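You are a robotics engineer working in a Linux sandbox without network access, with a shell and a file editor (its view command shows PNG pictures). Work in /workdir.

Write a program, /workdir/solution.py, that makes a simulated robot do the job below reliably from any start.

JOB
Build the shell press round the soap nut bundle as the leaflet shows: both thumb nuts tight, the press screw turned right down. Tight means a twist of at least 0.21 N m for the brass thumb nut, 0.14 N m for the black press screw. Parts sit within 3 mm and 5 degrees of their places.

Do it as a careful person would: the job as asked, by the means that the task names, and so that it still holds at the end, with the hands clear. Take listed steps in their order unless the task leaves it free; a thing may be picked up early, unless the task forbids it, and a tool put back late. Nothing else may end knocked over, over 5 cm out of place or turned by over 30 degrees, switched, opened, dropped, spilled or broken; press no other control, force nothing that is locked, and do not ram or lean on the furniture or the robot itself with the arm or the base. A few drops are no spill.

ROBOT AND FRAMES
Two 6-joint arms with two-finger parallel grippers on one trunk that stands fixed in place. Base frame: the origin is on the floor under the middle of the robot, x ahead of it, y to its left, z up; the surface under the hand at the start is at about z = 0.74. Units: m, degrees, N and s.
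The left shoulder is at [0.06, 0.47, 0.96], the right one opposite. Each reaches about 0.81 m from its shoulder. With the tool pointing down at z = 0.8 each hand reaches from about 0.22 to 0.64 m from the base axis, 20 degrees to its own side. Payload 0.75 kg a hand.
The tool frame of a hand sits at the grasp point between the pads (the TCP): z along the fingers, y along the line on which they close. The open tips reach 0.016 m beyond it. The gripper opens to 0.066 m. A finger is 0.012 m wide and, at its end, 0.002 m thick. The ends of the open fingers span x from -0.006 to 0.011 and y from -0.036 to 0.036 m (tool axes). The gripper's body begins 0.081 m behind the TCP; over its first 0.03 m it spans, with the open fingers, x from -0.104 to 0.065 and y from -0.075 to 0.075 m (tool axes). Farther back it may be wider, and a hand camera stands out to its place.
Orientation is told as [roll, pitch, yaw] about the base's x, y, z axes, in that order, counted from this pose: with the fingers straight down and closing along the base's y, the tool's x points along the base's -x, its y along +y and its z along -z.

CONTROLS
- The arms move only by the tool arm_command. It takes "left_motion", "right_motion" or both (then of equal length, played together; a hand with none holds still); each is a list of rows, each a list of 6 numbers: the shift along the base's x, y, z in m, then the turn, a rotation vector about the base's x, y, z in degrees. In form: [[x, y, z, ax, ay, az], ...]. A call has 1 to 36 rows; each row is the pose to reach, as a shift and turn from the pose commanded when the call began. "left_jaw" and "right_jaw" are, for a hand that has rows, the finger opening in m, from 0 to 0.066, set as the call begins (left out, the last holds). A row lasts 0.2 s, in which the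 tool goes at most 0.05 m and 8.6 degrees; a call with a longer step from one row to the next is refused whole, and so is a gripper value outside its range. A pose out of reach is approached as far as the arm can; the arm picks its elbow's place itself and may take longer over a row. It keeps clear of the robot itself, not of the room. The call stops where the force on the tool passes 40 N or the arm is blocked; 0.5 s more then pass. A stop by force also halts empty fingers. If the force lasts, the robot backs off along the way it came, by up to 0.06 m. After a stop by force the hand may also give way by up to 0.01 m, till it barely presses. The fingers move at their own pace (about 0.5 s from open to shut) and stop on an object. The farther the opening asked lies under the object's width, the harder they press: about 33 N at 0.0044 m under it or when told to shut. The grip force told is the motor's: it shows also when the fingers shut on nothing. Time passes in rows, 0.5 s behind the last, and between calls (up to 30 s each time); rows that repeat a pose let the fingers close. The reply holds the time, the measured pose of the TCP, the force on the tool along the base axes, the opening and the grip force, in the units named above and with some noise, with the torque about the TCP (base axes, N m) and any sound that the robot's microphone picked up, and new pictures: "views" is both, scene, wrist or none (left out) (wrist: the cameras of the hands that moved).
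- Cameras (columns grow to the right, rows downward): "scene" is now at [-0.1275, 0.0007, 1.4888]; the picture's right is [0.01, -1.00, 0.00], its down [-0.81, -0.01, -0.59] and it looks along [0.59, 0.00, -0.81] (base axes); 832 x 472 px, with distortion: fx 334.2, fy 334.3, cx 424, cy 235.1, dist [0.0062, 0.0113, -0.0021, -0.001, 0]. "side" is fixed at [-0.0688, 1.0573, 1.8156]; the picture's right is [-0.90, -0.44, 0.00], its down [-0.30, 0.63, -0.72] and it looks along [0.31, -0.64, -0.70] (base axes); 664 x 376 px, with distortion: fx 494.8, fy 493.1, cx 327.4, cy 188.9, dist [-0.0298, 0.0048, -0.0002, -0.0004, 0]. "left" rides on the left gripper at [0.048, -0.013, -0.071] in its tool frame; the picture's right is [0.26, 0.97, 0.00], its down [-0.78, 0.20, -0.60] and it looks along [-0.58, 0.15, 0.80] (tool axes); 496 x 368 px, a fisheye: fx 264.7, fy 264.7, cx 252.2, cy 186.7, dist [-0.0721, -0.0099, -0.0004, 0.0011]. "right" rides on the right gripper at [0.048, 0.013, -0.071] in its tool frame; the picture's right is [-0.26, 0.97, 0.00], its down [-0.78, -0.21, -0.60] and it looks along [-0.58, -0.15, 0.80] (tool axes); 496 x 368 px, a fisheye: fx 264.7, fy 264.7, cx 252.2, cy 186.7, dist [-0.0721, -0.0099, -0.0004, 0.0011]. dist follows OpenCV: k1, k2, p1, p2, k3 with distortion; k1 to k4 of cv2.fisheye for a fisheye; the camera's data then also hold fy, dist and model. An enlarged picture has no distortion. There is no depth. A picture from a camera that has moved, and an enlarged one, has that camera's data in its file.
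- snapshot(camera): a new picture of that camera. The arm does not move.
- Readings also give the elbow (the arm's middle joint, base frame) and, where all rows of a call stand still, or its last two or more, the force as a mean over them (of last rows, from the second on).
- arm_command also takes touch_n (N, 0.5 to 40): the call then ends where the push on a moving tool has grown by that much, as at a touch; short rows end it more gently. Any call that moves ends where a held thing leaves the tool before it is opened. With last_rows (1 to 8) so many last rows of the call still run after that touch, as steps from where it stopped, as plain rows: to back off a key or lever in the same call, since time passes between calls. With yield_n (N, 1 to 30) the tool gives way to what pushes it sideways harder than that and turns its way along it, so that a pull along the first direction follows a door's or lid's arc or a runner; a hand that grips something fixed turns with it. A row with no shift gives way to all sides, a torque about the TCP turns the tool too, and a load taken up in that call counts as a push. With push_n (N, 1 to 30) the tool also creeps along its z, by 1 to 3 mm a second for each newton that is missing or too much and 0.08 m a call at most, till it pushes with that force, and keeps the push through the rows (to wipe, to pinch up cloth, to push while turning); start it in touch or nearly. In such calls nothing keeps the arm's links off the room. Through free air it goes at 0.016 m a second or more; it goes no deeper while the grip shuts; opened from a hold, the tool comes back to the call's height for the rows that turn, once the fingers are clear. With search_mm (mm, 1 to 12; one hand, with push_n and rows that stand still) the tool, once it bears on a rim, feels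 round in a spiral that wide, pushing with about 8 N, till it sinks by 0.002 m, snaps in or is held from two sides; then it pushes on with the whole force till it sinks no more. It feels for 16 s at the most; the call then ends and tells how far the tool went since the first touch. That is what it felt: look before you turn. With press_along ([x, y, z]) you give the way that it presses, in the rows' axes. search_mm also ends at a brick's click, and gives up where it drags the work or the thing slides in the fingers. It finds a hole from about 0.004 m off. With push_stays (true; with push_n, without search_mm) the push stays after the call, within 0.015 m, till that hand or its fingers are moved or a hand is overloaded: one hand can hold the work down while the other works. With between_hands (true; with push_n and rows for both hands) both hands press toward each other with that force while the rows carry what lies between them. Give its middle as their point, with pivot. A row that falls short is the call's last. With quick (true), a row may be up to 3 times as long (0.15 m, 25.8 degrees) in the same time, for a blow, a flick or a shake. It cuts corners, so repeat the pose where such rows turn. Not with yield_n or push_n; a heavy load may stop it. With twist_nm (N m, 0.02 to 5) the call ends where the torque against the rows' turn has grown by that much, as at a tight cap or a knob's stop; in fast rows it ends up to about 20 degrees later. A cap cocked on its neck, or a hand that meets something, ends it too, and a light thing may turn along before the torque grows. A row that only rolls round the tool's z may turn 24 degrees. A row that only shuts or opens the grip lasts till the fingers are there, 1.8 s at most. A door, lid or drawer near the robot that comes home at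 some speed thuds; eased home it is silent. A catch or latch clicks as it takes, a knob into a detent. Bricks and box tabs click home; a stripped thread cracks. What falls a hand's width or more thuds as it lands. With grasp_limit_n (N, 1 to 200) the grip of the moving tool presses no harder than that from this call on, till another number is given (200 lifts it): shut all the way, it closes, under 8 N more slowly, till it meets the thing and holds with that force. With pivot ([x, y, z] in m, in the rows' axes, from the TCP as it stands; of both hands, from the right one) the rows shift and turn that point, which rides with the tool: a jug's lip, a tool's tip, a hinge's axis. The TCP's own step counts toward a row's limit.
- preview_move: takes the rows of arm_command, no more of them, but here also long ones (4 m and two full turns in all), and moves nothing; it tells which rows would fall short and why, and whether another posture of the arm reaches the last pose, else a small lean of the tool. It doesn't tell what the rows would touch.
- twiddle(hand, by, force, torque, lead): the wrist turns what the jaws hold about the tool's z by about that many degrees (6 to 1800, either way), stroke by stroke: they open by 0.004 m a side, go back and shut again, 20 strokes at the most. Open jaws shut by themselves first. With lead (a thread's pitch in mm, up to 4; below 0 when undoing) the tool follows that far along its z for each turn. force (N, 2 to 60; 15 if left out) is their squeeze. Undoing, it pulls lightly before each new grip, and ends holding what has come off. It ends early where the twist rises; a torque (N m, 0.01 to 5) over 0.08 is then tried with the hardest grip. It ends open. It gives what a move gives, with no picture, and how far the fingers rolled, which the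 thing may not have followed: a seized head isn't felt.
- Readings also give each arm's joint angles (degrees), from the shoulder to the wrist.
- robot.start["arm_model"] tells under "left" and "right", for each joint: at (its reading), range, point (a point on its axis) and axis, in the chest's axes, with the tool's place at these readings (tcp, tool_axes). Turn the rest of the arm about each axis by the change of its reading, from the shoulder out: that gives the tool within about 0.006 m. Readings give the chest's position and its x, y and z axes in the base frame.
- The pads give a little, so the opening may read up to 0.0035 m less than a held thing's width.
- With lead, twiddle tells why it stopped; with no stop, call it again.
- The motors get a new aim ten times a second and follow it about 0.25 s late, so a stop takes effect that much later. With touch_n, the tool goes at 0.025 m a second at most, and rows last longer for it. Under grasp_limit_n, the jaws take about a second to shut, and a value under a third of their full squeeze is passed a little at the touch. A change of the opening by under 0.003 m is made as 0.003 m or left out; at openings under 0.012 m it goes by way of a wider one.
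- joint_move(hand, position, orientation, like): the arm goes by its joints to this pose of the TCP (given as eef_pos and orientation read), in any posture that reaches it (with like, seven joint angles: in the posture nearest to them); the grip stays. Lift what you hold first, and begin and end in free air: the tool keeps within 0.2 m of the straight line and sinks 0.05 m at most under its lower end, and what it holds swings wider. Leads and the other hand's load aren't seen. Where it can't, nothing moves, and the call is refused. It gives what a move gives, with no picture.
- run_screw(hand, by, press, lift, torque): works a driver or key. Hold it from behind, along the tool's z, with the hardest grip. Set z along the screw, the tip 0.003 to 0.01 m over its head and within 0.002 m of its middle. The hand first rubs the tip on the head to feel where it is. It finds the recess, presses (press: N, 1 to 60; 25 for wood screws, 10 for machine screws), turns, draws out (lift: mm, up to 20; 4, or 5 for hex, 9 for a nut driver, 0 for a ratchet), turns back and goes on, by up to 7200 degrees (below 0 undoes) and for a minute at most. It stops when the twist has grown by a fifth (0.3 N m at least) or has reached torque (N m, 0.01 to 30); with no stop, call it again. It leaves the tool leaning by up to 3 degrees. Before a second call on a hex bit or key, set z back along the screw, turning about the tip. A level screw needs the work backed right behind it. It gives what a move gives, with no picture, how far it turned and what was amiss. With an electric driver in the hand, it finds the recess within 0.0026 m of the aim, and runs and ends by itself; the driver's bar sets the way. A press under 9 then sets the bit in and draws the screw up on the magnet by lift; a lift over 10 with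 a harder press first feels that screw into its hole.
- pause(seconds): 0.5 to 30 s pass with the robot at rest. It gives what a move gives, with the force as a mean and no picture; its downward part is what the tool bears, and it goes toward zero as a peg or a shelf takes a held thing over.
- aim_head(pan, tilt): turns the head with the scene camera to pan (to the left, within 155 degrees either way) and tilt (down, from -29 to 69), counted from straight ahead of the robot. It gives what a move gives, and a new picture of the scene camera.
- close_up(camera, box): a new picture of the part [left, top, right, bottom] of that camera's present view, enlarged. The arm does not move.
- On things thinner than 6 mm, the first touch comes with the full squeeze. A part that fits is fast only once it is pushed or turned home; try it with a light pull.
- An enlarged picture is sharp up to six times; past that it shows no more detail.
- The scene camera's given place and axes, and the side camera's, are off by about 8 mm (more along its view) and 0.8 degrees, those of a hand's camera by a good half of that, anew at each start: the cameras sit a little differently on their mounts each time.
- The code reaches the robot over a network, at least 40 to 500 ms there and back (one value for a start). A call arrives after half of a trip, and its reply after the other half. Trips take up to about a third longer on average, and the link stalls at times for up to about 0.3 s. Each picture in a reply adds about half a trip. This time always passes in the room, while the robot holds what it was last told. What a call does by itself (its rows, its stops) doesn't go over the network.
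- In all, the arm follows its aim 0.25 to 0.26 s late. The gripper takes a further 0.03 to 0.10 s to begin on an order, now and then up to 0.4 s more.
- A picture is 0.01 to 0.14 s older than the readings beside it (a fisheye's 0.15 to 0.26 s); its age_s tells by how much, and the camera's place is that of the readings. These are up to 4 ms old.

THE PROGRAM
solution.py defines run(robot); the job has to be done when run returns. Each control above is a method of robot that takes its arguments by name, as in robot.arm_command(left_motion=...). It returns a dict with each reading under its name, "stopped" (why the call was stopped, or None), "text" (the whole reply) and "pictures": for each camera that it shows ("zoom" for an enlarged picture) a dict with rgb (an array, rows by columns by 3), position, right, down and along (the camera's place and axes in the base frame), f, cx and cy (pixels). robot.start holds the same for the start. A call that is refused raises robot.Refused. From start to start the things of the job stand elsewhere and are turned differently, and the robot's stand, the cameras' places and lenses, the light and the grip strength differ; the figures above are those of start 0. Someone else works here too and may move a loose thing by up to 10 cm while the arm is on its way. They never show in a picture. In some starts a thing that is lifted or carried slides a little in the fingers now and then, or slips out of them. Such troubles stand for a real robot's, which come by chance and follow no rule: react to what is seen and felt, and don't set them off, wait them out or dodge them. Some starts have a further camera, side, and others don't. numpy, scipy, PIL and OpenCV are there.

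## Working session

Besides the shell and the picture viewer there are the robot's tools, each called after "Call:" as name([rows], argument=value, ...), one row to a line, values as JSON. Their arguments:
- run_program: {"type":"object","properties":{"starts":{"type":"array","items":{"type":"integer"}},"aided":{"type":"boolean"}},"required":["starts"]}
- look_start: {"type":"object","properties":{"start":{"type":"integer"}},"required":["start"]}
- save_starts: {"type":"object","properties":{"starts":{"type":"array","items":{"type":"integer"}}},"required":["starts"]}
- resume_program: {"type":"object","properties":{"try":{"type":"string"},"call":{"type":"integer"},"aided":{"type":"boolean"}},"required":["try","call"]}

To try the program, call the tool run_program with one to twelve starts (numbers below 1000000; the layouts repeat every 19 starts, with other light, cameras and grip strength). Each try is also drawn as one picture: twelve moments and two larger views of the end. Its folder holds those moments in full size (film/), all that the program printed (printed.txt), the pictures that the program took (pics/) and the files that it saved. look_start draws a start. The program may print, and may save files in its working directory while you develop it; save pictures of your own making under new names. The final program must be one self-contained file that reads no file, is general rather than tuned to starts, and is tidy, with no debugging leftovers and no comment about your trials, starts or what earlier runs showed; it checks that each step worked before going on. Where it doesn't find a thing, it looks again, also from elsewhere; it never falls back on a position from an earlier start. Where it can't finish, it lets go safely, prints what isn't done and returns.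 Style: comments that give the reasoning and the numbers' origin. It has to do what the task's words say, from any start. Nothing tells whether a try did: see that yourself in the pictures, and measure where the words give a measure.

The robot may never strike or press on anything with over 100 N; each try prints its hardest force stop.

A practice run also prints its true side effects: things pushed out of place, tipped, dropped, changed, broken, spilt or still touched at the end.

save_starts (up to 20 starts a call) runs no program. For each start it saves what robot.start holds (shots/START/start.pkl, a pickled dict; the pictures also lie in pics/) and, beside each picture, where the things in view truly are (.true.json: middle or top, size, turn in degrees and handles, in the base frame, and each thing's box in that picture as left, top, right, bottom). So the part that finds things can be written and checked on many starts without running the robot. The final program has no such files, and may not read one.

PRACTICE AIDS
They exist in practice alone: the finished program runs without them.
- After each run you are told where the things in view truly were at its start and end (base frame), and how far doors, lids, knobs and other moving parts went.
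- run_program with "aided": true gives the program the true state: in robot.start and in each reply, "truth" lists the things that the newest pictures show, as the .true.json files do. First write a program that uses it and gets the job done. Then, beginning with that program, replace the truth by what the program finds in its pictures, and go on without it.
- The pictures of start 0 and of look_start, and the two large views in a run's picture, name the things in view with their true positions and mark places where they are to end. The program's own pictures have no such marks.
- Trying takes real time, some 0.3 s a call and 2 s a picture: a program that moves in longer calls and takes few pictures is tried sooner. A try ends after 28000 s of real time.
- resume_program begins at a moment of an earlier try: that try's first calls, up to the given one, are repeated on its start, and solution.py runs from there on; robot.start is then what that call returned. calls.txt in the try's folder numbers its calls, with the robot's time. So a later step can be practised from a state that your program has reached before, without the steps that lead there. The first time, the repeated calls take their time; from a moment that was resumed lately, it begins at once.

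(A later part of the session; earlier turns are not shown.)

```bash
cd /workdir && cat src/arm.py src/fit.py
```

```text
class Arm:
    """One arm with its gripper and camera. Poses are true ones, in the head camera's world, unless called read."""

    OPEN = 66 * MM

    def __init__(self, name, start):
        self.name, self.side = name, 1 if name == 'right' else -1
        self.linkage = Linkage(start['arm_model'][name], pose(start['chest position'], np.transpose(start['chest axes'])))
        self.error = ReadingError(self.linkage)
        self.hand = Body('hand', palm_shape(self.side))
        self.fingers = [Body('finger', finger_shape(side), parent=self.hand) for side in (1, -1)]
        self.forearm = Shape().tube(0, 35, 0, self.linkage.fore / MM)
        self.held = None
        self.update(start)
        self.command = self.read     # the pose that the robot has been told to hold
        self.expected = self.joints  # where that command leaves the joints on average, if the hand is free
        self.slack = np.zeros(6)     # how far the command lies beyond that, within the friction bands
        self.camera = Body('camera', place=inv(self.read) @ Picture(start['pictures'][name]).told, parent=self.hand)

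    def update(self, reply):
        turn = Rotation.from_euler('xyz', reply[self.name + '_orientation'], degrees=True).as_matrix()
        self.read = pose(reply[self.name + '_eef_pos'], turn @ DOWN)
        self.hand.pose = self.error.true(self.read)
        self.angles = reply[self.name + '_joint angles']
        self.opening = reply[self.name + '_opening']
        self.twist = -np.dot(reply[self.name + '_wrist_torque'], self.read[:3, 2])  # what holds a clockwise turn back
        for finger, side in zip(self.fingers, (1, -1)):
            finger.local = pose((0, side * self.opening / 2, 0))

    @property
    def joints(self):
        return self.linkage.angles(self.read)

    def take_stock(self):
        """After a move that the robot has ended, the command is where the hand is."""
        self.command, self.expected, self.slack = self.read, self.joints, np.zeros(6)

    def take(self, part):
        self.held = part
        part.hang_on(self.hand)

    def let_go(self):
        part, self.held = self.held, None
        part.hang_on(None)
        return part

    def grips(self, part):
        """Whether the jaws are as far apart as on this part; the pads give by up to 3.5 mm."""
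        return -7 * MM < self.opening - part.width < 5 * MM

    def miss(self, T, within, point=PAD):
        """How far a point of the hand is from its place at T, in units of within: mm along each tool axis."""
        return np.linalg.norm((apply(self.hand.pose, point) - apply(T, point)) @ T[:3, :3] / MM / within)

    def joints_for(self, T):
        return self.linkage.angles(self.error.read(T))

    def strain(self, T):
        """How awkward a pose is for the arm; infinite if it is out of reach."""
        if self.linkage.stretch(T) > 1.02:
            return math.inf
        read = nudged(T, difference(T, self.error.true(T)))
        stretch = self.linkage.stretch(read)
        roll, bend, spin = self.linkage.angles(read)[3:] / DEG
        # Near the straight arm and the straight wrist, small moves take large turns of the joints,
        # and rows cannot take the wrist through its straight position.
        if stretch > 0.982 or abs(roll) > 70 or abs(spin) > 160 or not 7 < bend < 115:
            return math.inf
        return ((max(stretch - 0.92, 0) / 0.05) ** 2 + (roll / 45) ** 2 + (spin / 160) ** 2
                + (max(25 - bend, 0) / 12) ** 2)

    def stand_ins(self, T, opening, load=None):
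        """Copies of hand, fingers, forearm and load (a shape and its place in the hand) for the hand at T."""
        _, axes, points = self.linkage.chain(self.linkage.angles(T))
        bodies = [Body('hand', self.hand.shape, T), Body('forearm', self.forearm, pose(points[2], swing(UP, axes[3])))]
        bodies += [Body('finger', finger.shape, T @ pose((0, side * opening / 2, 0)))
                   for finger, side in zip(self.fingers, (1, -1))]
        return bodies + ([Body('load', load[0], T @ load[1])] if load else [])

    def straight(self, T, start=None):
        """Joint angles along a straight line to T."""
        first = self.linkage.forward(self.expected) if start is None else self.error.read(start)
        change = difference(self.error.read(T), first)
        count = 1 + int(np.linalg.norm(change[:3]) / 0.02)
        return [self.linkage.angles(nudged(first, change * (k + 1) / count)) for k in range(count)]

    def commands(self, path, speed):
        """The poses to command, row by row, to take the joints through path, and the slack that they leave.

        A joint only moves once its command is beyond its friction band, so each joint is commanded that
        much ahead in the way that it goes. The rows start and end gently.
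        """
        path = np.array([self.expected] + list(path))
        poses = [self.linkage.forward(q) for q in path]
        # At full speed a row is 36 mm or 7 degrees, which leaves room for the play within the robot's limits.
        steps = [max(np.linalg.norm(d[:3]) / 0.036, np.linalg.norm(d[3:]) / (7 * DEG), np.abs(turn).max() / (15 * DEG))
                 for d, turn in zip(map(difference, poses[1:], poses), np.diff(path, axis=0))]
        way = np.r_[0, np.cumsum(steps)] / speed + 1e-9 * np.arange(len(path))
        count = math.ceil(way[-1] + min(2, 2 * way[-1]))
        pace = np.minimum(np.minimum(np.arange(count) + 1, count - np.arange(count)), 3)
        reached, slack = path[0], self.slack
        poses = [self.linkage.forward(reached + slack)]
        for s in np.cumsum(pace) / pace.sum() * way[-1]:
            q = np.array([np.interp(s, way, angle) for angle in path.T])
            play = self.linkage.play(q)
            reached, slack = q, np.clip(slack + 5 * (q - reached), -play, play)
            last, change = poses[-1], difference(self.linkage.forward(reached + slack), poses[-1])
            pieces = math.ceil(max(np.linalg.norm(change[:3]) / 0.049, np.linalg.norm(change[3:]) / (8.4 * DEG), 0.1))
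            poses += [nudged(last, change * (k + 1) / pieces) for k in range(pieces)]
        return poses, slack


class Motion:
    """Sends the arms' moves and keeps their readings up to date."""

    def __init__(self, robot):
        self.robot = robot
        self.arms = [Arm(name, robot.start) for name in ('left', 'right')]

    def call(self, control, **arguments):
        try:
            reply = getattr(self.robot, control)(**arguments)
        except self.robot.Refused as refusal:
            raise Setback('the robot refused %s: %s' % (control, refusal))
        if 'left_eef_pos' in reply:
            for arm in self.arms:
                arm.update(reply)
        return reply

    def rows(self, rows, jaws=None, **options):
        """One call of arm_command; rows are changes of each arm's command. Returns why it ended early, if it did."""
        for arm, changes in rows.items():
            options[arm.name + '_motion'] = np.round(np.array(changes) / np.repeat([1, DEG], 3), 6).tolist()
            if jaws is not None:
                options[arm.name + '_jaw'] = float(np.clip(jaws, 0, Arm.OPEN))
        reply = self.call('arm_command', **options)
        trouble = reply['stopped'] or next((key for key in reply if 'out of reach' in key), None)
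        for arm, changes in rows.items():
            arm.command = nudged(arm.command, changes[-1])
            if trouble:
                arm.take_stock()
        return trouble

    def send(self, poses, jaws=None, hold=0, **options):
        """Commands each arm's poses. The first stands for its present command, from which it differs by the sag."""
        count = max(len(p) for p in poses.values()) + hold
        for arm, p in poses.items():
            sag = difference(arm.command, p[0])
            poses[arm] = [nudged(T, sag) for T in p + p[-1:] * (count - len(p))]
        # Rows count from their call's start, and twenty of them stay under half a turn.
        for first in range(1, count, 20):
            rows = {arm: [difference(T, arm.command) for T in p[first:first + 20]] for arm, p in poses.items()}
            trouble = self.rows(rows, jaws if first == 1 else None, **options)
            if trouble:
                raise Setback('a move ended early: %s' % trouble)

    def anchor(self, arm):
        """Commands the hand's present pose outright, so that the command is known whatever went before."""
        told = arm.read
        orientation = Rotation.from_matrix(told[:3, :3] @ DOWN).as_euler('xyz', degrees=True)
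        with contextlib.suppress(Setback):  # refused, it has moved nothing, and the old command holds
            self.call('joint_move', hand=arm.name, position=told[:3, 3].tolist(), orientation=orientation.tolist(),
                      like=arm.angles)
            arm.take_stock()
            arm.command = told

    def follow(self, paths, speed=1.0, touching=False, **options):
        """Takes arms along paths of joint angles. touching: something may hold the hand back."""
        plans = {arm: arm.commands(path, speed) for arm, path in paths.items()}
        before = {arm: arm.read for arm in paths}
        self.send({arm: plan[0] for arm, plan in plans.items()}, **options)
        for arm, path in paths.items():
            # Each stop scatters by about 0.6 mm, so after a short move only half of the miss is put right.
            travelled = np.linalg.norm(difference(arm.read, before[arm]) * np.repeat([1, 0.2], 3))
            trust = 0 if touching else min(0.45 + travelled / 0.15, 0.85)
            arm.expected, arm.slack = path[-1] + trust * (arm.joints - path[-1]), plans[arm][1]

    def move(self, arm, T, **options):
        self.follow({arm: arm.straight(T)}, **options)

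    def peck(self, arm, T, back, **options):
        """Comes at T afresh from so far back, so that the joints always stop on the same side of their play."""
        start = shifted(T, back)
        self.follow({arm: arm.straight(start) + arm.straight(T, start)}, speed=0.15, hold=1, **options)

    def jaws(self, arms, opening, force=200):
        self.rows({arm: np.zeros((3, 6)) for arm in arms}, opening, grasp_limit_n=force)

    def roll(self, arm, spin, step, wait=0, **options):
        """Turns the last joint alone to spin, by at most step a row, after so many rows at rest.
        Returns whether it was stopped by the twist."""
        spins = np.linspace(arm.expected[5], spin, 1 + math.ceil(abs(spin - arm.expected[5]) / step))
        spins = np.r_[[spins[0]] * wait, spins[1:]]
        for piece in np.array_split(spins, math.ceil(len(spins) / 36)):
            turns = np.outer(piece - arm.expected[5], np.r_[0, 0, 0, arm.command[:3, 2]])
            arm.expected = np.r_[arm.expected[:5], piece[-1]]
            trouble = self.rows({arm: turns}, **options)
            if trouble and 'torque' in trouble:
                return True
            if trouble:
                raise Setback('a turn ended early: %s' % trouble)
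        return False

    def relax(self, arms):
        """Takes the command back to where the hand is, so that it neither pushes nor springs away when let go."""
        poses, before = {}, {arm: arm.joints for arm in arms}
        for arm, now in before.items():
            command = arm.expected + arm.slack
            count = 2 + int(np.abs(command - now).max() / DEG)
            poses[arm] = [arm.linkage.forward(q) for q in np.linspace(command, now, count)]
        self.send(poses, hold=1)
        for arm, now in before.items():
            arm.expected, arm.slack = now, np.zeros(6)


# ----------------------------------------------------------------------------
# Fitting shapes to pictures
# ----------------------------------------------------------------------------

class Body:
    """Something with a pose, counted from the body that carries it, if any."""

    def __init__(self, name, shape=None, place=None, parent=None):
        self.name, self.shape, self.parent = name, shape, parent
        self.local = np.eye(4) if place is None else place

    @property
    def pose(self):
        return self.local if self.parent is None else self.parent.pose @ self.local

    @pose.setter
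    def pose(self, T):
        self.local = T if self.parent is None else inv(self.parent.pose) @ T

    @property
    def position(self):
        return self.pose[:3, 3]

    @property
    def axis(self):
        return self.pose[:3, 2]

    @property
    def middle(self):
        return apply(self.pose, self.shape.middle)

    def hang_on(self, parent):
        T = self.pose
        self.parent = parent
        self.pose = T

    def rides_on(self, other):
        return self is other or (self.parent is not None and self.parent.rides_on(other))


def gap(a, b, enough=0.03):
    """The clearance between two bodies; beyond enough it is only a lower bound."""
    A, B = a.pose, b.pose
    apart = np.linalg.norm(apply(A, a.shape.middle) - apply(B, b.shape.middle)) - a.shape.radius - b.shape.radius
    if apart > enough:
        return apart
    between = inv(B) @ A
    return min(b.shape.distance(apply(between, a.shape.skin)), a.shape.distance(apply(inv(between), b.shape.skin)))


def freedom(shift=0.0, turn=0.0, axes=np.eye(3), about=None):
    """Columns of one-sigma changes of a pose: shift in mm and turn in degrees along the axes.

    about is the offset from the body's origin of the point that it would turn about.
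    """
    shifts = axes * np.broadcast_to(shift, 3) * MM
    turns = axes * np.broadcast_to(turn, 3) * DEG
    lever = np.zeros((3, 3)) if about is None else np.cross(about, turns.T).T
    columns = np.block([[shifts, lever], [np.zeros((3, 3)), turns]])
    return columns[:, np.abs(columns).sum(axis=0) > 0]


class Traces:
    """The visible edge samples of one body in one picture, and how they move with the unknowns."""

    def __init__(self, picture, camera, body, scenery, free, spacing):
        self.picture, self.body = picture, body
        T, C = body.pose, camera.pose
        eye = C[:3, 3]
        points, tangents, facing = body.shape.outline(apply(inv(T), eye))
        index = np.flatnonzero(facing)
        world = apply(T, points[index])
        shown = picture.shows(apply(inv(C), world))
        index, world = index[shown], world[shown]
        for other in scenery:
            if len(index) and may_hide(other, world, eye):
                # Look from just in front of the edge, so that what it rests on does not hide it.
                back, front = inv(other.pose), world + 2.5 * MM * unit(eye - world)
                grow = -0.25 * MM if other is body else 0.5 * MM
                seen = ~other.shape.hides(apply(back, front), apply(back, eye), grow)
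                index, world = index[seen], world[seen]
        inside = apply(inv(C), world)
        pixels = picture.project(inside)
        slopes = np.stack([(picture.project(inside + d * 1e-5) - pixels) / 1e-5 for d in C[:3, :3]], axis=2)
        along = np.einsum('nij,nj->ni', slopes, tangents[index] @ T[:3, :3].T)
        # Thin the samples out to about one in so many pixels of edge.
        keep = np.diff(np.floor(np.cumsum(np.minimum(np.linalg.norm(along, axis=1) * Shape.STEP * MM / spacing, 1))),
                       prepend=0) > 0
        self.index, self.world, self.pixels, slopes = index[keep], world[keep], pixels[keep], slopes[keep]
        self.normals = unit(along[keep] @ [[0, 1], [-1, 0]])
        self.scale = picture.focal[0] / np.linalg.norm(inside[keep], axis=1)  # pixels a metre
        self.layer = np.round(np.arctan2(*self.normals.T[::-1]) * DIRECTIONS / math.pi).astype(int) % DIRECTIONS
        blocks = [np.zeros((len(slopes), 2, 0))]
        for mover, basis in free.items():
            sign = int(body.rides_on(mover)) - int(camera.rides_on(mover))
            turning = np.cross((self.world - mover.position)[:, None], slopes)
            blocks.append(sign * np.concatenate([slopes, turning], axis=2) @ basis)
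        self.motion = np.concatenate(blocks, axis=2)
        self.across = np.einsum('ni,nik->nk', self.normals, self.motion)


def may_hide(body, points, eye):
    aside = np.linalg.norm(np.cross(unit(points - eye), body.middle - eye), axis=1)
    return aside.min() < body.shape.radius + 2 * MM


class Fit:
    """Moves the free bodies so that the targets' edges lie on edges in the pictures.

    views are (picture, camera) pairs, and free tells how far each body may be off (see freedom).
    The unknowns count in those sigmas, so their prior is a unit Gaussian.
    """

    def __init__(self, views, targets, free, scenery):
        self.views, self.targets, self.free, self.scenery = views, targets, free, scenery
        self.count = sum(basis.shape[1] for basis in free.values())
        self.state = np.zeros(self.count)
        self.information, self.covariance = np.eye(self.count), np.eye(self.count)
        self.random = np.random.default_rng(0)
        self.start = {body: body.local for body in free}
        self.start_world = {body: body.pose for body in free}

    def set(self, state):
        self.state, first = state, 0
        for body, basis in self.free.items():
            change = basis @ state[first:first + basis.shape[1]]
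            first += basis.shape[1]
            shift, turn = change.reshape(2, 3) @ self.start_world[body][:3, :3]
            body.local = self.start[body] @ pose(shift, rot(turn))

    def undo(self):
        self.set(np.zeros(self.count))

    def traces(self, spacing):
        found = [Traces(picture, camera, body, self.scenery, self.free, spacing)
                 for picture, camera in self.views for body in self.targets]
        return [t for t in found if len(t.index) > 2]

    def search(self, samples=2500):
        """Finds the right basin by trying many poses against blurred edges, the best ones ever finer."""
        for rounds in ((1.0, 0.4), (0.15,)):
            traces = self.traces(8)
            if not traces:
                break
            sway = np.median(np.concatenate([np.linalg.norm(t.motion, axis=(1, 2)) for t in traces]))
            pool = self.state[None]
            for width in rounds:
                tolerance = max(1.3, 0.17 * sway * width)
                credits = {picture: picture.edge_credit(tolerance) for picture in {t.picture for t in traces}}
                for shrink in (1.0, 0.4):
                    noise = self.random.standard_normal((samples, self.count)) * width * shrink
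                    pool = np.vstack([pool, pool[np.arange(samples) % len(pool)] + noise])
                    score = -0.5 * (pool ** 2).sum(axis=1)
                    change = (pool - self.state).astype(np.float32)
                    for t in traces:
                        moved = (change @ t.motion.reshape(-1, self.count).T.astype(np.float32))
                        pixels = t.pixels.astype(np.float32) + moved.reshape(len(pool), -1, 2)
                        score += t.picture.look_up(credits[t.picture], pixels, t.layer).sum(axis=1)
                    pool = pool[np.argsort(-score)[:25]]
            self.set(pool[0])
        self.covariance = np.eye(self.count) * 0.2 ** 2
        return self

    def refine(self, rounds=3):
        """Least squares on the edges found across the predicted ones, from many starts at first."""
        for number in range(rounds):
            traces = self.traces(4)
            if not traces:
                break
            offsets, weights = [], []
            for t in traces:
                sway = np.sqrt(np.einsum('nk,kl,nl->n', t.across, self.covariance, t.across))
                found = t.picture.edges_across(t.pixels, t.normals, int(np.clip(2.5 * sway.max() + 3, 4, 24)))
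                offsets.append(found[0])
                weights.append(found[1])
            offsets, weights = np.vstack(offsets), np.vstack(weights)
            J = np.vstack([t.across for t in traces])
            # An edge is good to half a pixel, and the shapes to about 0.15 mm.
            floor = np.hypot(0.5, 0.15 * MM * np.concatenate([t.scale for t in traces]))
            sway = np.sqrt(np.einsum('nk,kl,nl->n', J, self.covariance, J))
            starts = self.random.multivariate_normal(np.zeros(self.count), self.covariance, 1 if number else 24)
            starts[0] = 0
            for blur in (0.5, 0.35, 0.25, 0.17, 0.1, 0.05, 0, 0, 0):
                width = np.hypot(floor, blur * sway)
                misses = offsets - (starts @ J.T)[..., None]
                shares = weights * np.exp(-0.5 * np.minimum((misses / width[:, None]) ** 2, 60))
                total = shares.sum(axis=2) + 0.08
                # Neighbouring samples err alike, so about six of them count as one.
                pull = (shares * misses).sum(axis=2) / total / (6 * width ** 2)
                stiffness = (1 - 0.08 / total) / (6 * width ** 2)
                information = (J.T * stiffness[:, None]) @ J + np.eye(self.count)
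                gradient = pull @ J - self.state - starts
                starts = starts + np.linalg.solve(information, gradient[..., None])[..., 0]
            best = np.argmax(np.log(total).sum(axis=1) / 6 - 0.5 * ((self.state + starts) ** 2).sum(axis=1))
            self.set(self.state + starts[best])
            self.information = information[best]
            self.covariance = 4 * np.linalg.inv(self.information)
        return self

    def support(self, body=None):
        """The share of the visible edge samples that lie on an edge, and how many there are."""
        hits = [np.zeros(0)]
        for t in self.traces(4):
            if body is None or t.body is body:
                offsets, weights = t.picture.edges_across(t.pixels, t.normals, 5)
                near = np.abs(offsets) < np.hypot(0.9, 0.3 * MM * t.scale)[:, None]
                hits.append(np.minimum((weights * near).max(axis=1) / 0.4, 1))
        hits = np.concatenate(hits)
        return (float(hits.mean()) if len(hits) else 0.0), len(hits)
```

```bash
cd /workdir && cat src/kin.py src/parts.py; cat rl.py; cat dev.sh; cat exp/wrap.py
```

```text
# ----------------------------------------------------------------------------
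# The arms
# ----------------------------------------------------------------------------

class Setback(Exception):
    """A step did not go as it should."""


def about_y(angle):
    c, s = math.cos(angle), math.sin(angle)
    return np.array([[c, 0, s], [0, 1, 0], [-s, 0, c]])


def about_z(angle):
    c, s = math.cos(angle), math.sin(angle)
    return np.array([[c, -s, 0], [s, c, 0], [0, 0, 1]])


def tool_axes(azimuth, lean=0.0, roll=0.0):
    """Fingers leaning out of the vertical towards azimuth, then rolled about their own axis."""
    return about_z(azimuth) @ about_y(-lean) @ about_z(roll) @ DOWN


class Linkage:
    """Shoulder yaw and pitch, elbow, forearm roll, wrist pitch and tool roll, from the robot's arm model."""

    def __init__(self, model, chest):
        points = apply(chest, model['point'])
        self.shoulder, elbow, wrist = points[1], points[3], points[5]
        self.upper = np.linalg.norm(elbow - self.shoulder)
        self.fore = np.linalg.norm(wrist - elbow)
        self.hand = np.linalg.norm(apply(chest, model['tcp']) - wrist)

    def span(self, T):
        """From the shoulder to the wrist."""
        return T[:3, 3] - self.hand * T[:3, 2] - self.shoulder

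    def stretch(self, T):
        return np.linalg.norm(self.span(T)) / (self.upper + self.fore)

    def drawn_in(self, T, stretch):
        """T, moved level towards the shoulder if it would stretch the arm more than that."""
        span = self.span(T)
        room = math.sqrt(max((stretch * (self.upper + self.fore)) ** 2 - span[2] ** 2, 0.01))
        return shifted(T, -unit(span * (1, 1, 0)) * max(np.linalg.norm(span[:2]) - room, 0))

    def angles(self, T):
        span, a, b = self.span(T), self.upper, self.fore
        c = np.clip(np.linalg.norm(span), 0.1, 0.999 * (a + b))
        pitch = angle_between(span, UP) - math.acos((a * a + c * c - b * b) / (2 * a * c))
        elbow = math.acos((c * c - a * a - b * b) / (2 * a * b))
        rest = (about_z(heading(span)) @ about_y(pitch + elbow)).T @ T[:3, :3]
        side = 1 if rest[0, 2] >= 0 else -1  # of the two wrist postures, the one with less forearm roll
        roll, bend = heading(side * rest[:, 2]), side * angle_between(rest[:, 2], UP)
        return np.array([heading(span), pitch, elbow, roll, bend,
                         heading(((about_z(roll) @ about_y(bend)).T @ rest)[:, 0])])

    def chain(self, q):
        """The tool's pose, the joints' axes, and a point on each axis."""
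        yawed = about_z(q[0])
        forearm = yawed @ about_y(q[1] + q[2]) @ about_z(q[3])
        tool = forearm @ about_y(q[4]) @ about_z(q[5])
        elbow = self.shoulder + self.upper * (yawed @ about_y(q[1]))[:, 2]
        wrist = elbow + self.fore * forearm[:, 2]
        axes = np.array([UP, yawed[:, 1], yawed[:, 1], forearm[:, 2], forearm[:, 1], tool[:, 2]])
        points = np.array([self.shoulder, self.shoulder, elbow, wrist, wrist, wrist])
        return pose(wrist + self.hand * tool[:, 2], tool), axes, points

    def forward(self, q):
        return self.chain(q)[0]

    def jacobian(self, q):
        T, axes, points = self.chain(q)
        return np.c_[np.cross(axes, T[:3, 3] - points), axes].T

    def play(self, q):
        """Half the width of each joint's friction band; the shoulder's grows with the weight it holds out."""
        out = self.upper * math.sin(q[1]) + self.fore * math.sin(q[1] + q[2])
        return np.array([0.08, max(1.5 * out - 0.05, 0.3), 0.2, 0.15, 0.08, 0.05]) * DEG


class ReadingError:
    """Where the hand truly is, given what the motors read, learnt from looks at known things.

    A Gaussian process: fixed offsets of the joints, of the head camera's world and of the fingers, which
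    carry over to any posture, and a rest that holds only near the posture where it was seen.
    """

    JOINTS = np.array([0.5, 0.8, 1.0, 1.5, 1.5, 2.5]) * DEG
    REST = np.repeat([1.5 * MM, 0.35 * DEG], 3)

    def __init__(self, linkage):
        self.linkage = linkage
        self.seen = []  # the read pose, the error found there and its covariance
        self.solve()

    def causes(self, read):
        world = freedom((10, 10, 2), (0.1, 0.1, 0.8), about=-read[:3, 3])
        tool = freedom((0.7, 0.7, 0), (0.3, 0.3, 0), read[:3, :3])
        return np.c_[self.linkage.jacobian(self.linkage.angles(read)) * self.JOINTS, world, tool]

    def kernel(self, read):
        apart = (((self.poses[:, :3, 3] - read[:3, 3]) / 0.2) ** 2
                 + ((self.poses[:, :3, 2] - read[:3, 2]) / 0.7) ** 2).sum(axis=1)
        return self.causes(read) @ self.all_causes.T + np.kron(np.exp(-0.5 * apart), np.diag(self.REST ** 2))

    def solve(self):
        self.poses = np.array([read for read, _, _ in self.seen]).reshape(-1, 4, 4)
        self.all_causes = np.vstack([np.zeros((0, 16))] + [self.causes(read) for read in self.poses])
        gram = np.vstack([np.zeros((0, len(self.all_causes)))] + [self.kernel(read) for read in self.poses])
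        for k, (_, _, covariance) in enumerate(self.seen):
            # Older looks were at other things, whose own places are a little off; the newest one rules.
            aged = np.diag(self.REST ** 2) * (0.4 if k < len(self.seen) - 1 else 0.001)
            gram[6 * k:6 * k + 6, 6 * k:6 * k + 6] += covariance + aged
        self.precision = np.linalg.inv(gram)
        self.weights = self.precision @ np.ravel([error for _, error, _ in self.seen])

    def learn(self, read, true, covariance):
        self.seen = self.seen[-29:] + [(read, difference(true, read), covariance)]
        self.solve()

    def true(self, read):
        return nudged(read, self.kernel(read) @ self.weights)

    def read(self, true):
        read = true
        for _ in range(3):
            read = nudged(read, difference(true, self.true(read)))
        return read

    def doubt(self, read):
        """How far the true pose may be from the predicted one, as columns of one-sigma changes."""
        causes, kernel = self.causes(read), self.kernel(read)
        return np.linalg.cholesky(causes @ causes.T + np.diag(2 * self.REST ** 2) - kernel @ self.precision @ kernel.T)


# ----------------------------------------------------------------------------
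# The kit and the gripper. Sizes are in mm, measured on the parts; each part's origin is the
# middle of its underside.
# ----------------------------------------------------------------------------

TABLE = 0.740
POST = 66 * MM  # from the frame's middle to either post
TIP = 16 * MM  # how far the fingers reach beyond the TCP
PAD = np.array([1, 0, 13]) * MM  # where they bear on a part, in the tool's axes


def board_shape():
    shape = Shape(2 * math.pi).slab(300, 145, 8, 2, step=4)
    for x in (165, 235):  # the bridge's rests
        shape.box((x - 4, -103, 8), (x + 4, -67, 18))
    holder = [(13, 8), (10, 8), (10, 30), (6.5, 30), (6.5, 9)]
    return shape.lathe(holder, at=(200, 80)).tube(6.5, 10, 8, 30, at=(200, 80))


def frame_shape():
    shape = Shape(math.pi).slab(88, 52, 16, 3)
    ring = [(39, 16), (34.4, 16), (34.4, 21), (31.3, 21), (30.3, 20), (30.3, 16), (0, 16)]
    shape.lathe(ring, skip=(1, 3)).tube(30.3, 34.4, 16, 20.6)
    post = [(12, 16), (7, 16), (7, 129.6), (4, 129.6), (4, 149.4), (2.8, 150.6), (0, 150.6)]
    for x in (-66, 66):
        shape.lathe(post, at=(x, 0), skip=(3, 4)).tube(0, 7, 16, 129.6, (x, 0)).tube(0, 4, 129.6, 150, (x, 0))
    return shape


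def cup_shape():
    profile = [(0, 0), (29.5, 0), (29.5, 44), (26.5, 44), (26.5, 3)]
    return Shape().lathe(profile).tube(26.5, 29.5, 0, 44).tube(0, 29.5, 0, 3)


def sieve_shape():
    profile = [(0, 0), (24.4, 0), (25.8, 1.4), (25.8, 6), (29.5, 6), (29.5, 16), (25.7, 16), (24.5, 14.8),
               (24.5, 10), (0, 10)]
    return Shape().lathe(profile, skip=(2, 3)).tube(24.9, 29.5, 6, 16).tube(0, 25, 0, 10)


def basket_shape():
    profile = [(22.4, 5), (22.4, 0), (24, 0), (24, 48), (22.4, 48), (22.4, 5)]
    return Shape().lathe(profile, skip=(1,)).tube(22.4, 24, 0, 48)


def bundle_shape():
    barrel = [(0, 0), (14.8, 0), (18.6, 5), (19.8, 12.5), (19.1, 21.8), (16.5, 27), (9, 30), (0, 30)]
    shape = Shape().lathe(barrel, smooth=True).lathe([(9, 30), (7.5, 30), (5.3, 30), (0, 30)])
    return shape.tube(0, 19, 5, 22).tube(0, 15.5, 0, 27.5).tube(0, 9, 27.5, 30)


def ram_shape():
    profile = [(0, 0), (21, 0), (21, 8), (9, 8), (9, 29), (8, 30), (0, 30)]
    return Shape().lathe(profile, skip=(4,)).tube(0, 21, 0, 8).tube(0, 9, 8, 29.5)


def bridge_shape():
    shape = Shape(math.pi).box((-82, -15, 0), (82, 15, 12))
    for x in (-66, 66):
        shape.lathe([(7, 12), (4.4, 12), (4.4, 11)], at=(x, 0))
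    return shape.lathe([(11, 12), (11, 13.4), (7.6, 13.4), (6.3, 12.2), (6.3, 11)], skip=(2,))


def nut_shape():
    profile = [(4.3, 1), (4.3, 0), (7.5, 0), (7.5, 5), (13.8, 5), (13.8, 14), (4.3, 14), (4.3, 13)]
    return Shape().lathe(profile).tube(0, 13.8, 5, 14).tube(0, 7.5, 0, 5)


def screw_shape():
    shape = Shape(math.pi / 3).lathe([(0, 0), (4.6, 0), (5.9, 1.3), (5.9, 38.3)], skip=(2,)).tube(0, 5.9, 0, 38.3)
    # The knob has six lobes, one of them on the x axis, and a 1 mm chamfer on top.
    a = np.arange(72) * math.pi / 36
    out = np.c_[np.cos(a), np.sin(a), 0 * a]
    r = 21.1 + 1.9 * np.cos(6 * a)[:, None]
    tangents = unit(np.cross(UP, out) * r - out * 6 * 1.9 * np.sin(6 * a)[:, None])
    normals = np.cross(tangents, UP)
    shape.add(out * r + UP * 38.3, tangents, normals, -UP, True)
    shape.add(out * r + UP * 49, tangents, normals, unit(normals + UP), False)
    shape.add(out * (r - 1) + UP * 50, tangents, unit(normals + UP), UP, True)
    for lobe in out[::12]:
        shape.tube(0, 6, 38.3, 49.3, lobe[:2] * 17)
    return shape.tube(0, 19.2, 38.3, 49.3)


def finger_shape(side):
    """In the tool's axes with the jaws shut. Three straight edges outline it in the hand's camera."""
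    mirror = np.array([1, side, 1])
    corners = [(x, y, z) for xs, ys, z in (((-1.2, 8.7), (0, 2), 16), ((-23, 21), (6, 28), -45),
                                           ((-23, 23), (4, 28), -81)) for x in xs for y in ys]
    shape = Shape().hull(np.array(corners) * mirror)
    for a, b in (((8.7, 0, 16), (-1.2, 0, 16)), ((-1.2, 0, 16), (-17.6, 4.5, -30)), ((8.7, 1.9, 16), (13.9, 13.2, -10))):
        shape.line(mirror * a, mirror * b, (1, 0, -1), (1, 0, -1), step=1)
    return shape


def palm_shape(side):
    """The finger rail, the wrist, the unused camera on one side and the fisheye on the other."""
    shape = Shape().block((-30, -75, -111), (30, 75, -81)).block((-35, -45, -235), (35, 45, -111))
    return shape.block((-104, -25, -145), (-30, 25, -81)).block((30, 13 * side - 12, -95), (66, 13 * side + 12, -66))
# replay helpers: load(run, n) -> J with the state before look n and the pictures of that look
import sys,os,pickle,glob,numpy as np,cv2
sys.path.insert(0,'/workdir'); from devlib import *
G={}
for n in 'geom parts fit find kin arm cell eyes job'.split(): exec(compile(open('/workdir/src/%s.py'%n).read(),n,'exec'),G)
w=open('/workdir/exp/wrap.py').read()
G["_N"]=[0]
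exec(w[w.index('def _ps('):w.index('def _hook(')],G); exec(w[w.index('def _overlay('):w.index('def _look_before(')],G)
globals().update({k:v for k,v in G.items() if not k.startswith('__')})
ps,overlay=G['_ps'],G['_overlay']; U=np.repeat([MM,DEG],3)
class Replay:
    def __init__(s,start,pics): s.start,s.pics=start,list(pics)
    def snapshot(s,camera): return {'pictures':{camera:s.pics.pop(0)}}
    def close_up(s,camera,box): return {'pictures':{'zoom':s.pics.pop(0)}}
def rundir(run): return sorted(glob.glob('/workdir/runs/%s*'%run))[0]
def start_of(d):
    f=d+'/start.pkl'; return pickle.load(open(f,'rb'))
def load(run,n):
    d=rundir(run); st,arm,focus,pics=pickle.load(open(d+'/looks/%03d.pkl'%n,'rb'))
    J=Job(Replay(start_of(d),pics)); G['_restore'](J,st); c=J.cell
    arm=[a for a in J.arms if a.name==arm][0]
    return J,arm,(None if focus is None else ([c.board,c.frame]+c.parts)[focus]),pics
def load_survey(run,n):
    d=rundir(run); st,pics=pickle.load(open(d+'/looks/%03d_survey.pkl'%n,'rb'))
    J=Job(Replay(start_of(d),pics)); G['_restore'](J,st); return J,pics
def load_ck(run,n):
    d=rundir(run); J=Job(Replay(start_of(d),[])); G['_restore'](J,pickle.load(open(d+'/ck_%03d.pkl'%n,'rb'))); return J
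#!/bin/sh
# dev.sh [run ck code]  -> solution.py with the logging wrapper
cd /workdir && ./build.sh src/cell.py src/eyes.py src/job.py exp/wrap.py
if [ -n "$1" ]; then printf 'RESUME = ("%s", %s, """%s""")\n' "$1" "$2" "$3" >> solution.py; fi


# ---- development wrapper (not part of the final program) ----
import os, pickle, time, traceback, glob
np.set_printoptions(precision=1, suppress=True, linewidth=200)
_LOG = open('log.txt', 'w')
_BAD = [0]; _N = [0]; _T = [0.0]; _JOB = [None]; _TRUTH = {}
os.makedirs('looks', exist_ok=True)
_U = np.repeat([MM, DEG], 3)
def log(*a): print('%3d %4.0f' % (_N[0], _T[0]), *a, file=_LOG, flush=True)
def _ps(b): return '%s t%.1f' % (b.position / MM, angle_between(b.axis, UP) / DEG) + ('' if b.shape.round else ' y%.1f' % (heading(b.pose[:, 0]) / DEG))

def _state(J):
    c = J.cell; bodies = [c.board, c.frame] + c.parts
    def par(b): return None if b.parent is None else 'frame' if b.parent is c.frame else [a.name for a in J.arms if a.hand is b.parent][0]
    return dict(bodies=[(b.local.copy(), par(b), {k: v for k, v in vars(b).items() if isinstance(v, (bool, int, float))}) for b in bodies],
                arms=[dict(cam=a.camera.local, seen=a.error.seen, command=a.command, expected=a.expected, slack=a.slack, read=a.read, opening=a.opening,
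                           held=a.held and c.parts.index(a.held)) for a in J.arms],
                head={k: v for k, v in (J.eyes.head or {}).items() if k != 'rgb'}, head_pose=J.eyes.head_pose, n=_N[0])
def _restore(J, s):
    c = J.cell
    for b, (local, par, attrs) in zip([c.board, c.frame] + c.parts, s['bodies']):
        b.parent = None if par is None else c.frame if par == 'frame' else [a.hand for a in J.arms if a.name == par][0]
        b.local = pose(local[:3, 3], Rotation.from_matrix(local[:3, :3]).as_matrix())
        for k in ('found', 'fitted', 'placed', 'strayed', 'captive'):
            if k in attrs: setattr(b, k, attrs[k])
        if 'started' in attrs: b.placed = attrs['started']
    for a, d in zip(J.arms, s['arms']):
        a.camera.local, a.error.seen, a.expected, a.slack = d['cam'], list(d['seen']), d['expected'], d['slack']
        a.command = d.get('command', d['read']); a.error.solve(); a.held = None if d['held'] is None else c.parts[d['held']]
        a.read = d['read']; a.hand.pose = a.error.true(a.read); a.opening = d['opening']
        for f, side in zip(a.fingers, (1, -1)): f.local = pose((0, side * a.opening / 2, 0))
    J.eyes.head, J.eyes.head_pose = s['head'], s['head_pose']; _N[0] = s['n']

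def _hook(cls, name, before=None, after=None):
    if not hasattr(cls, name): return
    f = getattr(cls, name)
    def g(self, *a, **k):
        ctx = before(self, *a, **k) if before else None
        try: r = f(self, *a, **k)
        except Setback as e:
            if not getattr(e, 'logged', 0): log('!! SETBACK in', name, ':', e); e.logged = 1; _BAD[0] += 1
            if after and name == 'look': after(self, None, ctx, *a, **k)
            raise
        if after: after(self, r, ctx, *a, **k)
        return r
    setattr(cls, name, g)

_PICS = []; _LAST = []
_NAMES = dict(cup='drip cup', sieve='sieve', basket='basket', bundle='bundle', ram='wooden ram', bridge='bridge', nut='brass thumb', screw='press screw', frame='press frame')
def _true(b):
    ts = [t for t in _LAST if _NAMES[b.name] in t.get('name', '') and 'centre' in t]
    if not ts: return ''
    t = min(ts, key=lambda t: np.linalg.norm(np.array(t['centre']) - b.middle))
    return ' TRUE%s y%.0f t%.0f' % ((np.array(t['centre']) / MM).round().astype(int), t['yaw'], t.get('tilt', -1))
def _call_after(M, r, ctx, control, **k):
    _N[0] += 1; _T[0] = r.get('t', _T[0]) or _T[0]
    if _BAD[0] > 12 or _T[0] > 3000: raise RuntimeError('dev limit')
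    for t in r.get('truth') or []:
        if isinstance(t, dict): _TRUTH.setdefault(_N[0], []).append(t)
    if control in ('snapshot', 'close_up'):
        _PICS.extend(r['pictures'].values())
        if control == 'snapshot' or len(_PICS) == 1: _LAST.clear()
        _LAST.extend(t for t in r.get('truth') or [] if t not in _LAST)
        return
    s = ''
    for a in M.arms:
        if a.name + '_motion' in k or k.get('hand') == a.name:
            s += ' %s %s o%.1f F%s w%s' % (a.name[0], a.hand.position / MM, a.opening / MM, np.array(r[a.name + '_ft_force']).round().astype(int), np.array(r[a.name + '_joint angles'][4:]).round().astype(int))
            if 'twist_nm' in k or a.name + '_motion' in k and not a.held and 20 < a.opening / MM < 46 and r[a.name + '_grip_force'] > 10: s += ' tw%.2f g%.0f' % (-np.dot(r[a.name + '_wrist_torque'], a.read[:3, 2]), r[a.name + '_grip_force'])
            if a.held: s += ' %s%s' % (a.held.name[:3], (inv(_JOB[0].cell.frame.pose @ a.held.seat) @ a.held.pose)[:3, 3] / MM)
    log('  ', control[:7], s, (r.get('stopped') or '')[:75])
    extra = [l for l in r['text'].split('\n') if l.strip() and not any(l.startswith(w) for w in ('chest', 'left_', 'right_', 'head pan', 't:', 'left joints', 'right joints', 'stopped in'))]
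    extra = [l for l in extra if not l.startswith('stops so far')]
    if control == 'twiddle' or extra and control != 'aim_head':
        log('     TEXT', {x: y for x, y in k.items() if 'motion' not in x}, ' / '.join(extra))
_hook(Motion, 'call', after=_call_after)

def _overlay(pic, cam, bodies, scenery):
    im = np.ascontiguousarray(pic.rgb[..., ::-1]).astype(np.uint8)
    for t in Fit([(pic, cam)], bodies, {}, scenery).traces(5):
        o, w = pic.edges_across(t.pixels, t.normals, 5)
        ok = (w * (np.abs(o) < np.hypot(0.9, 0.3e-3 * t.scale)[:, None])).max(1) > 0.2
        for p, g in zip(t.pixels, ok): cv2.circle(im, (int(p[0] * 16), int(p[1] * 16)), 14, (0, 255, 0) if g else (255, 0, 255), -1, cv2.LINE_AA, 4)
    return im
def _look_before(E, arm, focus=None, *a, **k):
    _PICS.clear(); s = focus or arm.held
    return arm.hand.pose, s and (s.local if s is arm.held else s.pose), _state(_JOB[0])
def _look_after(E, r, ctx, arm, focus=None, *a, **k):
    c = E.cell; s = focus or arm.held; pics = [Picture(p) for p in _PICS]
    if not pics: return
    pickle.dump((ctx[2], arm.name, focus and ([c.board, c.frame] + c.parts).index(focus), _PICS), open('looks/%03d.pkl' % _N[0], 'wb'))
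    v = [(p, arm.camera) for p in pics]
    m = 'LOOK %s d%s sup %.2f/%d' % (arm.name[0], difference(arm.hand.pose, ctx[0]) / _U, *Fit(v[:1], c.standing(), {}, c.scenery()).support())
    if s:
        d = difference(s.local if s is arm.held else s.pose, ctx[1]) / _U
        m += ' | %s sup %.2f/%d d%s %s' % (s.name, *support_of(v[-1:], s, c.scenery()), d, _ps(s) if s is not arm.held else '')
        if s.parent is c.frame: o = inv(s.seat) @ s.local; m += ' seat%s t%.1f' % (o[:3, 3] / MM, angle_between(o[:3, 2], UP) / DEG)
        m += _true(s)
    log(m)
    ims = [_overlay(p, arm.camera, c.standing() + ([arm.held] if arm.held else []), c.scenery()) for p in pics]
    cv2.imwrite('looks/%03d.jpg' % _N[0], np.hstack([cv2.resize(i, (i.shape[1] * 368 // i.shape[0], 368), interpolation=cv2.INTER_AREA) for i in ims]))
_hook(Eyes, 'look', _look_before, _look_after)
def _survey_before(E, *a, **k): _PICS.clear(); return _state(_JOB[0])
def _survey_after(E, r, ctx, *a, **k):
    c = E.cell
    pickle.dump((ctx, _PICS), open('looks/%03d_survey.pkl' % _N[0], 'wb'))
    log('SURVEY', ' | '.join(b.name[:3] + (_ps(b) if getattr(b, 'found', 1) else ' MISSING' + _true(b)) for b in [c.frame] + c.parts if not getattr(b, 'fitted', 0)))
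    log('  TRUTH', ' | '.join(b.name[:3] + _true(b)[5:] for b in [c.frame] + c.parts if not getattr(b, 'fitted', 0)))
_hook(Eyes, 'survey', _survey_before, _survey_after)
_hook(Eyes, 'calibrate', lambda E, a: a.camera.local, lambda E, r, ctx, a: log('MOUNT', a.name, difference(a.camera.local, ctx) / _U))
_hook(Cell, 'route'); _hook(Job, 'bring_frame'); _hook(Job, 'run_down'); _hook(Cell, 'plan_over_seat'); _hook(Motion, 'send'); _hook(Motion, 'roll'); _hook(Job, 'bring'); _hook(Cell, 'plan_put_aside')
_hook(Cell, 'plan', None, lambda C, r, ctx, part, *a, **k: log('PLAN', part.name, r[0].name, r[1], None if r[3] is None else (r[3][:3, 3] / MM, round(angle_between(r[3][:3, 2], UP) / DEG))))
_hook(Cell, 'plan_drag', None, lambda C, r, ctx: log('DRAG', [(a.name, (np.array(w) / (1, MM, DEG, DEG)).round().tolist()) for a, w in r[0].items()], r[1][3][:3, 3] / MM, r[1][-1][:3, 3] / MM, heading(r[1][-1][:, 0]) / DEG))
def _mark(name):
    def before(J, *a, **k):
        log('==', name, *[x.name for x in a if hasattr(x, 'name')])
        pickle.dump(_state(J), open('ck_%03d.pkl' % _N[0], 'wb'))
    _hook(Job, name, before)
for _n in ('take_posts', 'drag', 'fit', 'pick', 'set_down', 'insert', 'release', 'screw_on', 'check_placed', 'recover', 'leave_posts', 'tighten', 'seek', 'hover'): _mark(_n)
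def _settle_after(J, r, ctx, arm, T, within, point=PAD, **k):
    log('   settled', (apply(arm.hand.pose, point) - apply(T, point)) @ T[:3, :3] / MM, 'rot', difference(arm.hand.pose, T)[3:] / DEG)
_hook(Job, 'settle', None, _settle_after)

RESUME = None
class Shim:
    def __init__(self, real, start): self.real, self.start = real, start
    def __getattr__(self, n): return getattr(self.real, n)
def run(robot):
    t0 = time.time()
    if RESUME and robot.start["t"] > 0:
        first = pickle.load(open('/workdir/runs/%s/start.pkl' % RESUME[0], 'rb'))
        robot = Shim(robot, first)
    pickle.dump(robot.start, open('start.pkl', 'wb'))
    J = _JOB[0] = Job(robot)
    try:
        if isinstance(robot, Shim):
            _restore(J, pickle.load(open('/workdir/runs/%s/ck_%03d.pkl' % RESUME[:2], 'rb')))
            exec(RESUME[2], {**globals(), 'J': J, 'c': J.cell, 'left': J.arms[0], 'right': J.arms[1], 'M': J.motion})
        else:
            J.run()
    except Exception:
        log(traceback.format_exc()); print('EXC', traceback.format_exc().strip().split('\n')[-1])
    log('END fitted', sum(p.fitted for p in J.cell.parts), 'real %.0f s' % (time.time() - t0), 'cpu %.0f' % time.process_time())
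    print('fitted', sum(p.fitted for p in J.cell.parts), 'real %.0f s' % (time.time() - t0))
```

```bash
cd /workdir && ls runs | grep 039; cat lg.sh; for r in 26 37; do grep -n "LOOK\|SETBACK\|== " runs/039_start$r/log.txt | sed -n '/screw_on nut/,$p' | head -24 | cut -c1-200; done
```

```text
039_start19
039_start20
039_start26
039_start28
039_start30
039_start31
039_start32
039_start33
039_start34
039_start35
039_start36
039_start37
#!/bin/sh
# lg.sh runprefix [from] [to] [width]
d=$(ls -d /workdir/runs/$1* | head -1)
sed 's/  */ /g; s/\[ /[/g; s/^ //; s/arm_com //' $d/log.txt | awk -v a=${2:-0} -v b=${3:-99999} '($1+0>=a && $1+0<=b) || $1 !~ /^[0-9]+$/' | cut -c1-${4:-230}
323:297  470 == screw_on nut
324:297  470 == hover nut
330:304  485 LOOK l d[-0.7 -0.4  2.9 -0.3  0.2 -2.2] sup 0.72/291 | nut sup 0.96/93 d[-0.5 -0.2  0.8 -1.5 -0.6  0.3] [262.9  28.3 890.9] t0.4 seat[-0.  1.  9.] t0.4 TRUE[259  40 895] y-56 t0
337:311  499 LOOK l d[ 0.1 -0.1  1.4 -0.1 -0.2 -0.2] sup 0.81/281 | nut sup 0.94/93 d[ 0.2 -0.2  0.  -0.1 -0.1 -0. ] [263.2  28.2 890.9] t0.6 seat[-0.2  0.4  9. ] t0.6 TRUE[259  40 894] y-13 t0
345:319  516 LOOK l d[-0.8  0.2  0.9  0.1  0.   0.9] sup 0.72/306 | nut sup 0.98/92 d[-1.   0.5 -0.9  0.4 -0.1  0.2] [262.2  28.7 890.1] t0.2 seat[0.4 0.6 8.2] t0.2 TRUE[259  40 893] y29 t0
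353:327  533 LOOK l d[-0.9 -0.1  1.6 -0.3  0.1 -0.5] sup 0.72/257 | nut sup 0.95/93 d[-1.   0.1 -0.2  1.   1.5  1. ] [261.1  28.8 889.9] t1.6 seat[0.5 0.8 8.1] t1.6 TRUE[259  40 892] y70 t0
357:329  537 !! SETBACK in run_down : the nut does not run on its thread
358:329  537 == recover
367:339  548 == fit nut
369:339  548 == pick left nut
371:342  555 LOOK l d[ 0.1 -0.2 -5.2  0.3 -0.2  0.9] sup 0.81/540 | nut sup 0.99/93 d[ 2.  -0.2 -2.9 -0.4  0.   0. ] [263.   28.2 885.8] t0.7 TRUE[259  40 892] y70 t0
373:345  558 LOOK l d[ 0.4 -0.   0.2 -0.1  0.2  0.2] sup 0.81/579 | nut sup 0.97/93 d[ 0.7 -0.2 -0.2 -0.1 -0.6 -0. ] [263.7  28.  885.5] t0.2 TRUE[259  40 892] y70 t0
378:348  564 !! SETBACK in send : a move ended early: stopped in row 7 (left hand): the held thing left the tool; the commanded pose is now the measured one
379:348  564 == recover
387:357  575 == fit nut
389:357  575 == pick left nut
392:361  595 LOOK l d[-0.5  2.2  2.7  0.3 -0.2  0. ] sup 0.70/190 | nut sup 0.70/103 d[  11.8   -1.9    6.6   88.1   -6.4 -154. ] [709.1 235.7 752.1] t101.6 TRUE[ 546 -224  755] y115 t0
394:361  595 == pick left nut
399:367  619 LOOK l d[-1.  -0.1 -0.1 -0.1 -1.   0.1] sup 0.76/120 | nut sup 0.70/108 d[ 0.3 -2.1 -1.7 -0.1  0.9  0.4] [709.4 233.5 750.3] t100.8 TRUE[ 546 -224  755] y115 t0
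401:370  622 !! SETBACK in look : the nut is not where it was
402:370  622 LOOK l d[ 0.7  0.5  1.8  0.1 -0.1  0.2] sup 0.63/119 | nut sup 0.39/125 d[0. 0. 0. 0. 0. 0.] [709.4 233.5 750.3] t100.8 TRUE[ 546 -224  755] y115 t0
403:370  622 == recover
412:380  636 == fit nut
414:380  636 == pick left nut
320:290  496 == screw_on nut
321:290  496 == hover nut
327:297  512 LOOK l d[-0.2 -0.   2.1  0.5  0.3 -0.6] sup 0.90/255 | nut sup 0.94/93 d[ 0.   0.1  0.1 -0.3 -0.3 -0.1] [263.5  24.9 891.4] t0.5 seat[-0.5  0.6  9.3] t0.5 TRUE[260  22 895] y-77 t0
335:305  528 LOOK l d[-0.1 -0.2  0.7  0.  -0.1 -0.1] sup 0.91/250 | nut sup 0.94/93 d[-0.2  0.2 -0.   0.2  0.   0.1] [263.3  25.1 891.4] t0.3 seat[-0.3  0.5  9.3] t0.3 TRUE[260  23 895] y-37 t0
343:313  548 LOOK l d[-0.5  0.1  0.7 -0.1 -0.1  0.1] sup 0.86/272 | nut sup 0.96/93 d[-0.4  0.1 -0.3 -0.3  0.1  0.1] [262.9  25.2 891.1] t0.6 seat[-0.2  0.5  8.9] t0.6 TRUE[260  23 894] y5 t0
348:319  562 LOOK l d[ 0.1 -0.1  0.5  0.   0.1  0.4] sup 0.80/255 | nut sup 0.98/92 d[ 0.3 -0.1 -0.6 -0.1 -0.2 -0. ] [263.2  25.1 890.5] t0.6 seat[-0.4  0.3  8.3] t0.6 TRUE[260  23 893] y46 t0
350:320  564 !! SETBACK in run_down : the nut does not run on its thread
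351:320  564 == recover
359:329  575 == fit nut
361:329  575 == pick left nut
363:332  587 LOOK l d[-1.  -1.1 -0.3  0.4 -0.   0.3] sup 0.78/558 | nut sup 0.97/93 d[ 0.9 -1.1  0.1  0.1 -1.6 -0. ] [262.6  24.1 889.4] t0.8 TRUE[260  23 893] y46 t0
365:335  590 LOOK l d[-1.6 -0.2  0.9  0.3 -0.2  0.2] sup 0.80/591 | nut sup 0.97/93 d[-1.2 -0.4  0.5 -0.1  0.7  0. ] [261.4  23.7 889.9] t0.7 TRUE[260  23 893] y46 t0
370:338  596 !! SETBACK in send : a move ended early: stopped in row 6 (left hand): the held thing left the tool; the commanded pose is now the measured one
371:338  596 == recover
379:347  607 == fit nut
381:347  607 == pick right nut
383:350  619 LOOK r d[-0.  -1.8 -0.7  0.4  0.4 -0.7] sup 0.80/213 | nut sup 0.91/94 d[-1.   0.3 -0.1 -2.2 -1.8  2.6] [ 507.3 -320.9  746.3] t48.7 TRUE[ 499 -329  752] y53 t50
385:353  622 LOOK r d[-0.4  0.   0.9  0.2 -0.5 -0.1] sup 0.81/211 | nut sup 0.92/93 d[-0.2  0.3  1.2  1.9 -0.9 -0.8] [ 507.1 -320.6  747.5] t50.7 TRUE[ 499 -329  752] y53 t50
391:357  630 == insert right
395:362  642 LOOK r d[-0.5  2.2  1.1 -0.3 -0.  -0.1] sup 0.85/152 | nut sup 0.94/87 d[-0.8  0.6 -0.2  0.1 -1.9 -0. ]  TRUE[262  20 910] y-115 t1
401:368  650 LOOK r d[ 0.  -0.4  0.2 -0.1  0.1 -0.1] sup 0.90/140 | nut sup 0.95/92 d[-0.3  0.  -2.7 -0.2 -1.   0. ]  TRUE[262  20 907] y-115 t0
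408:373  659 == release right
412:376  664 == check_placed right nut
413:378  664 !! SETBACK in look : the nut is not where it was
```

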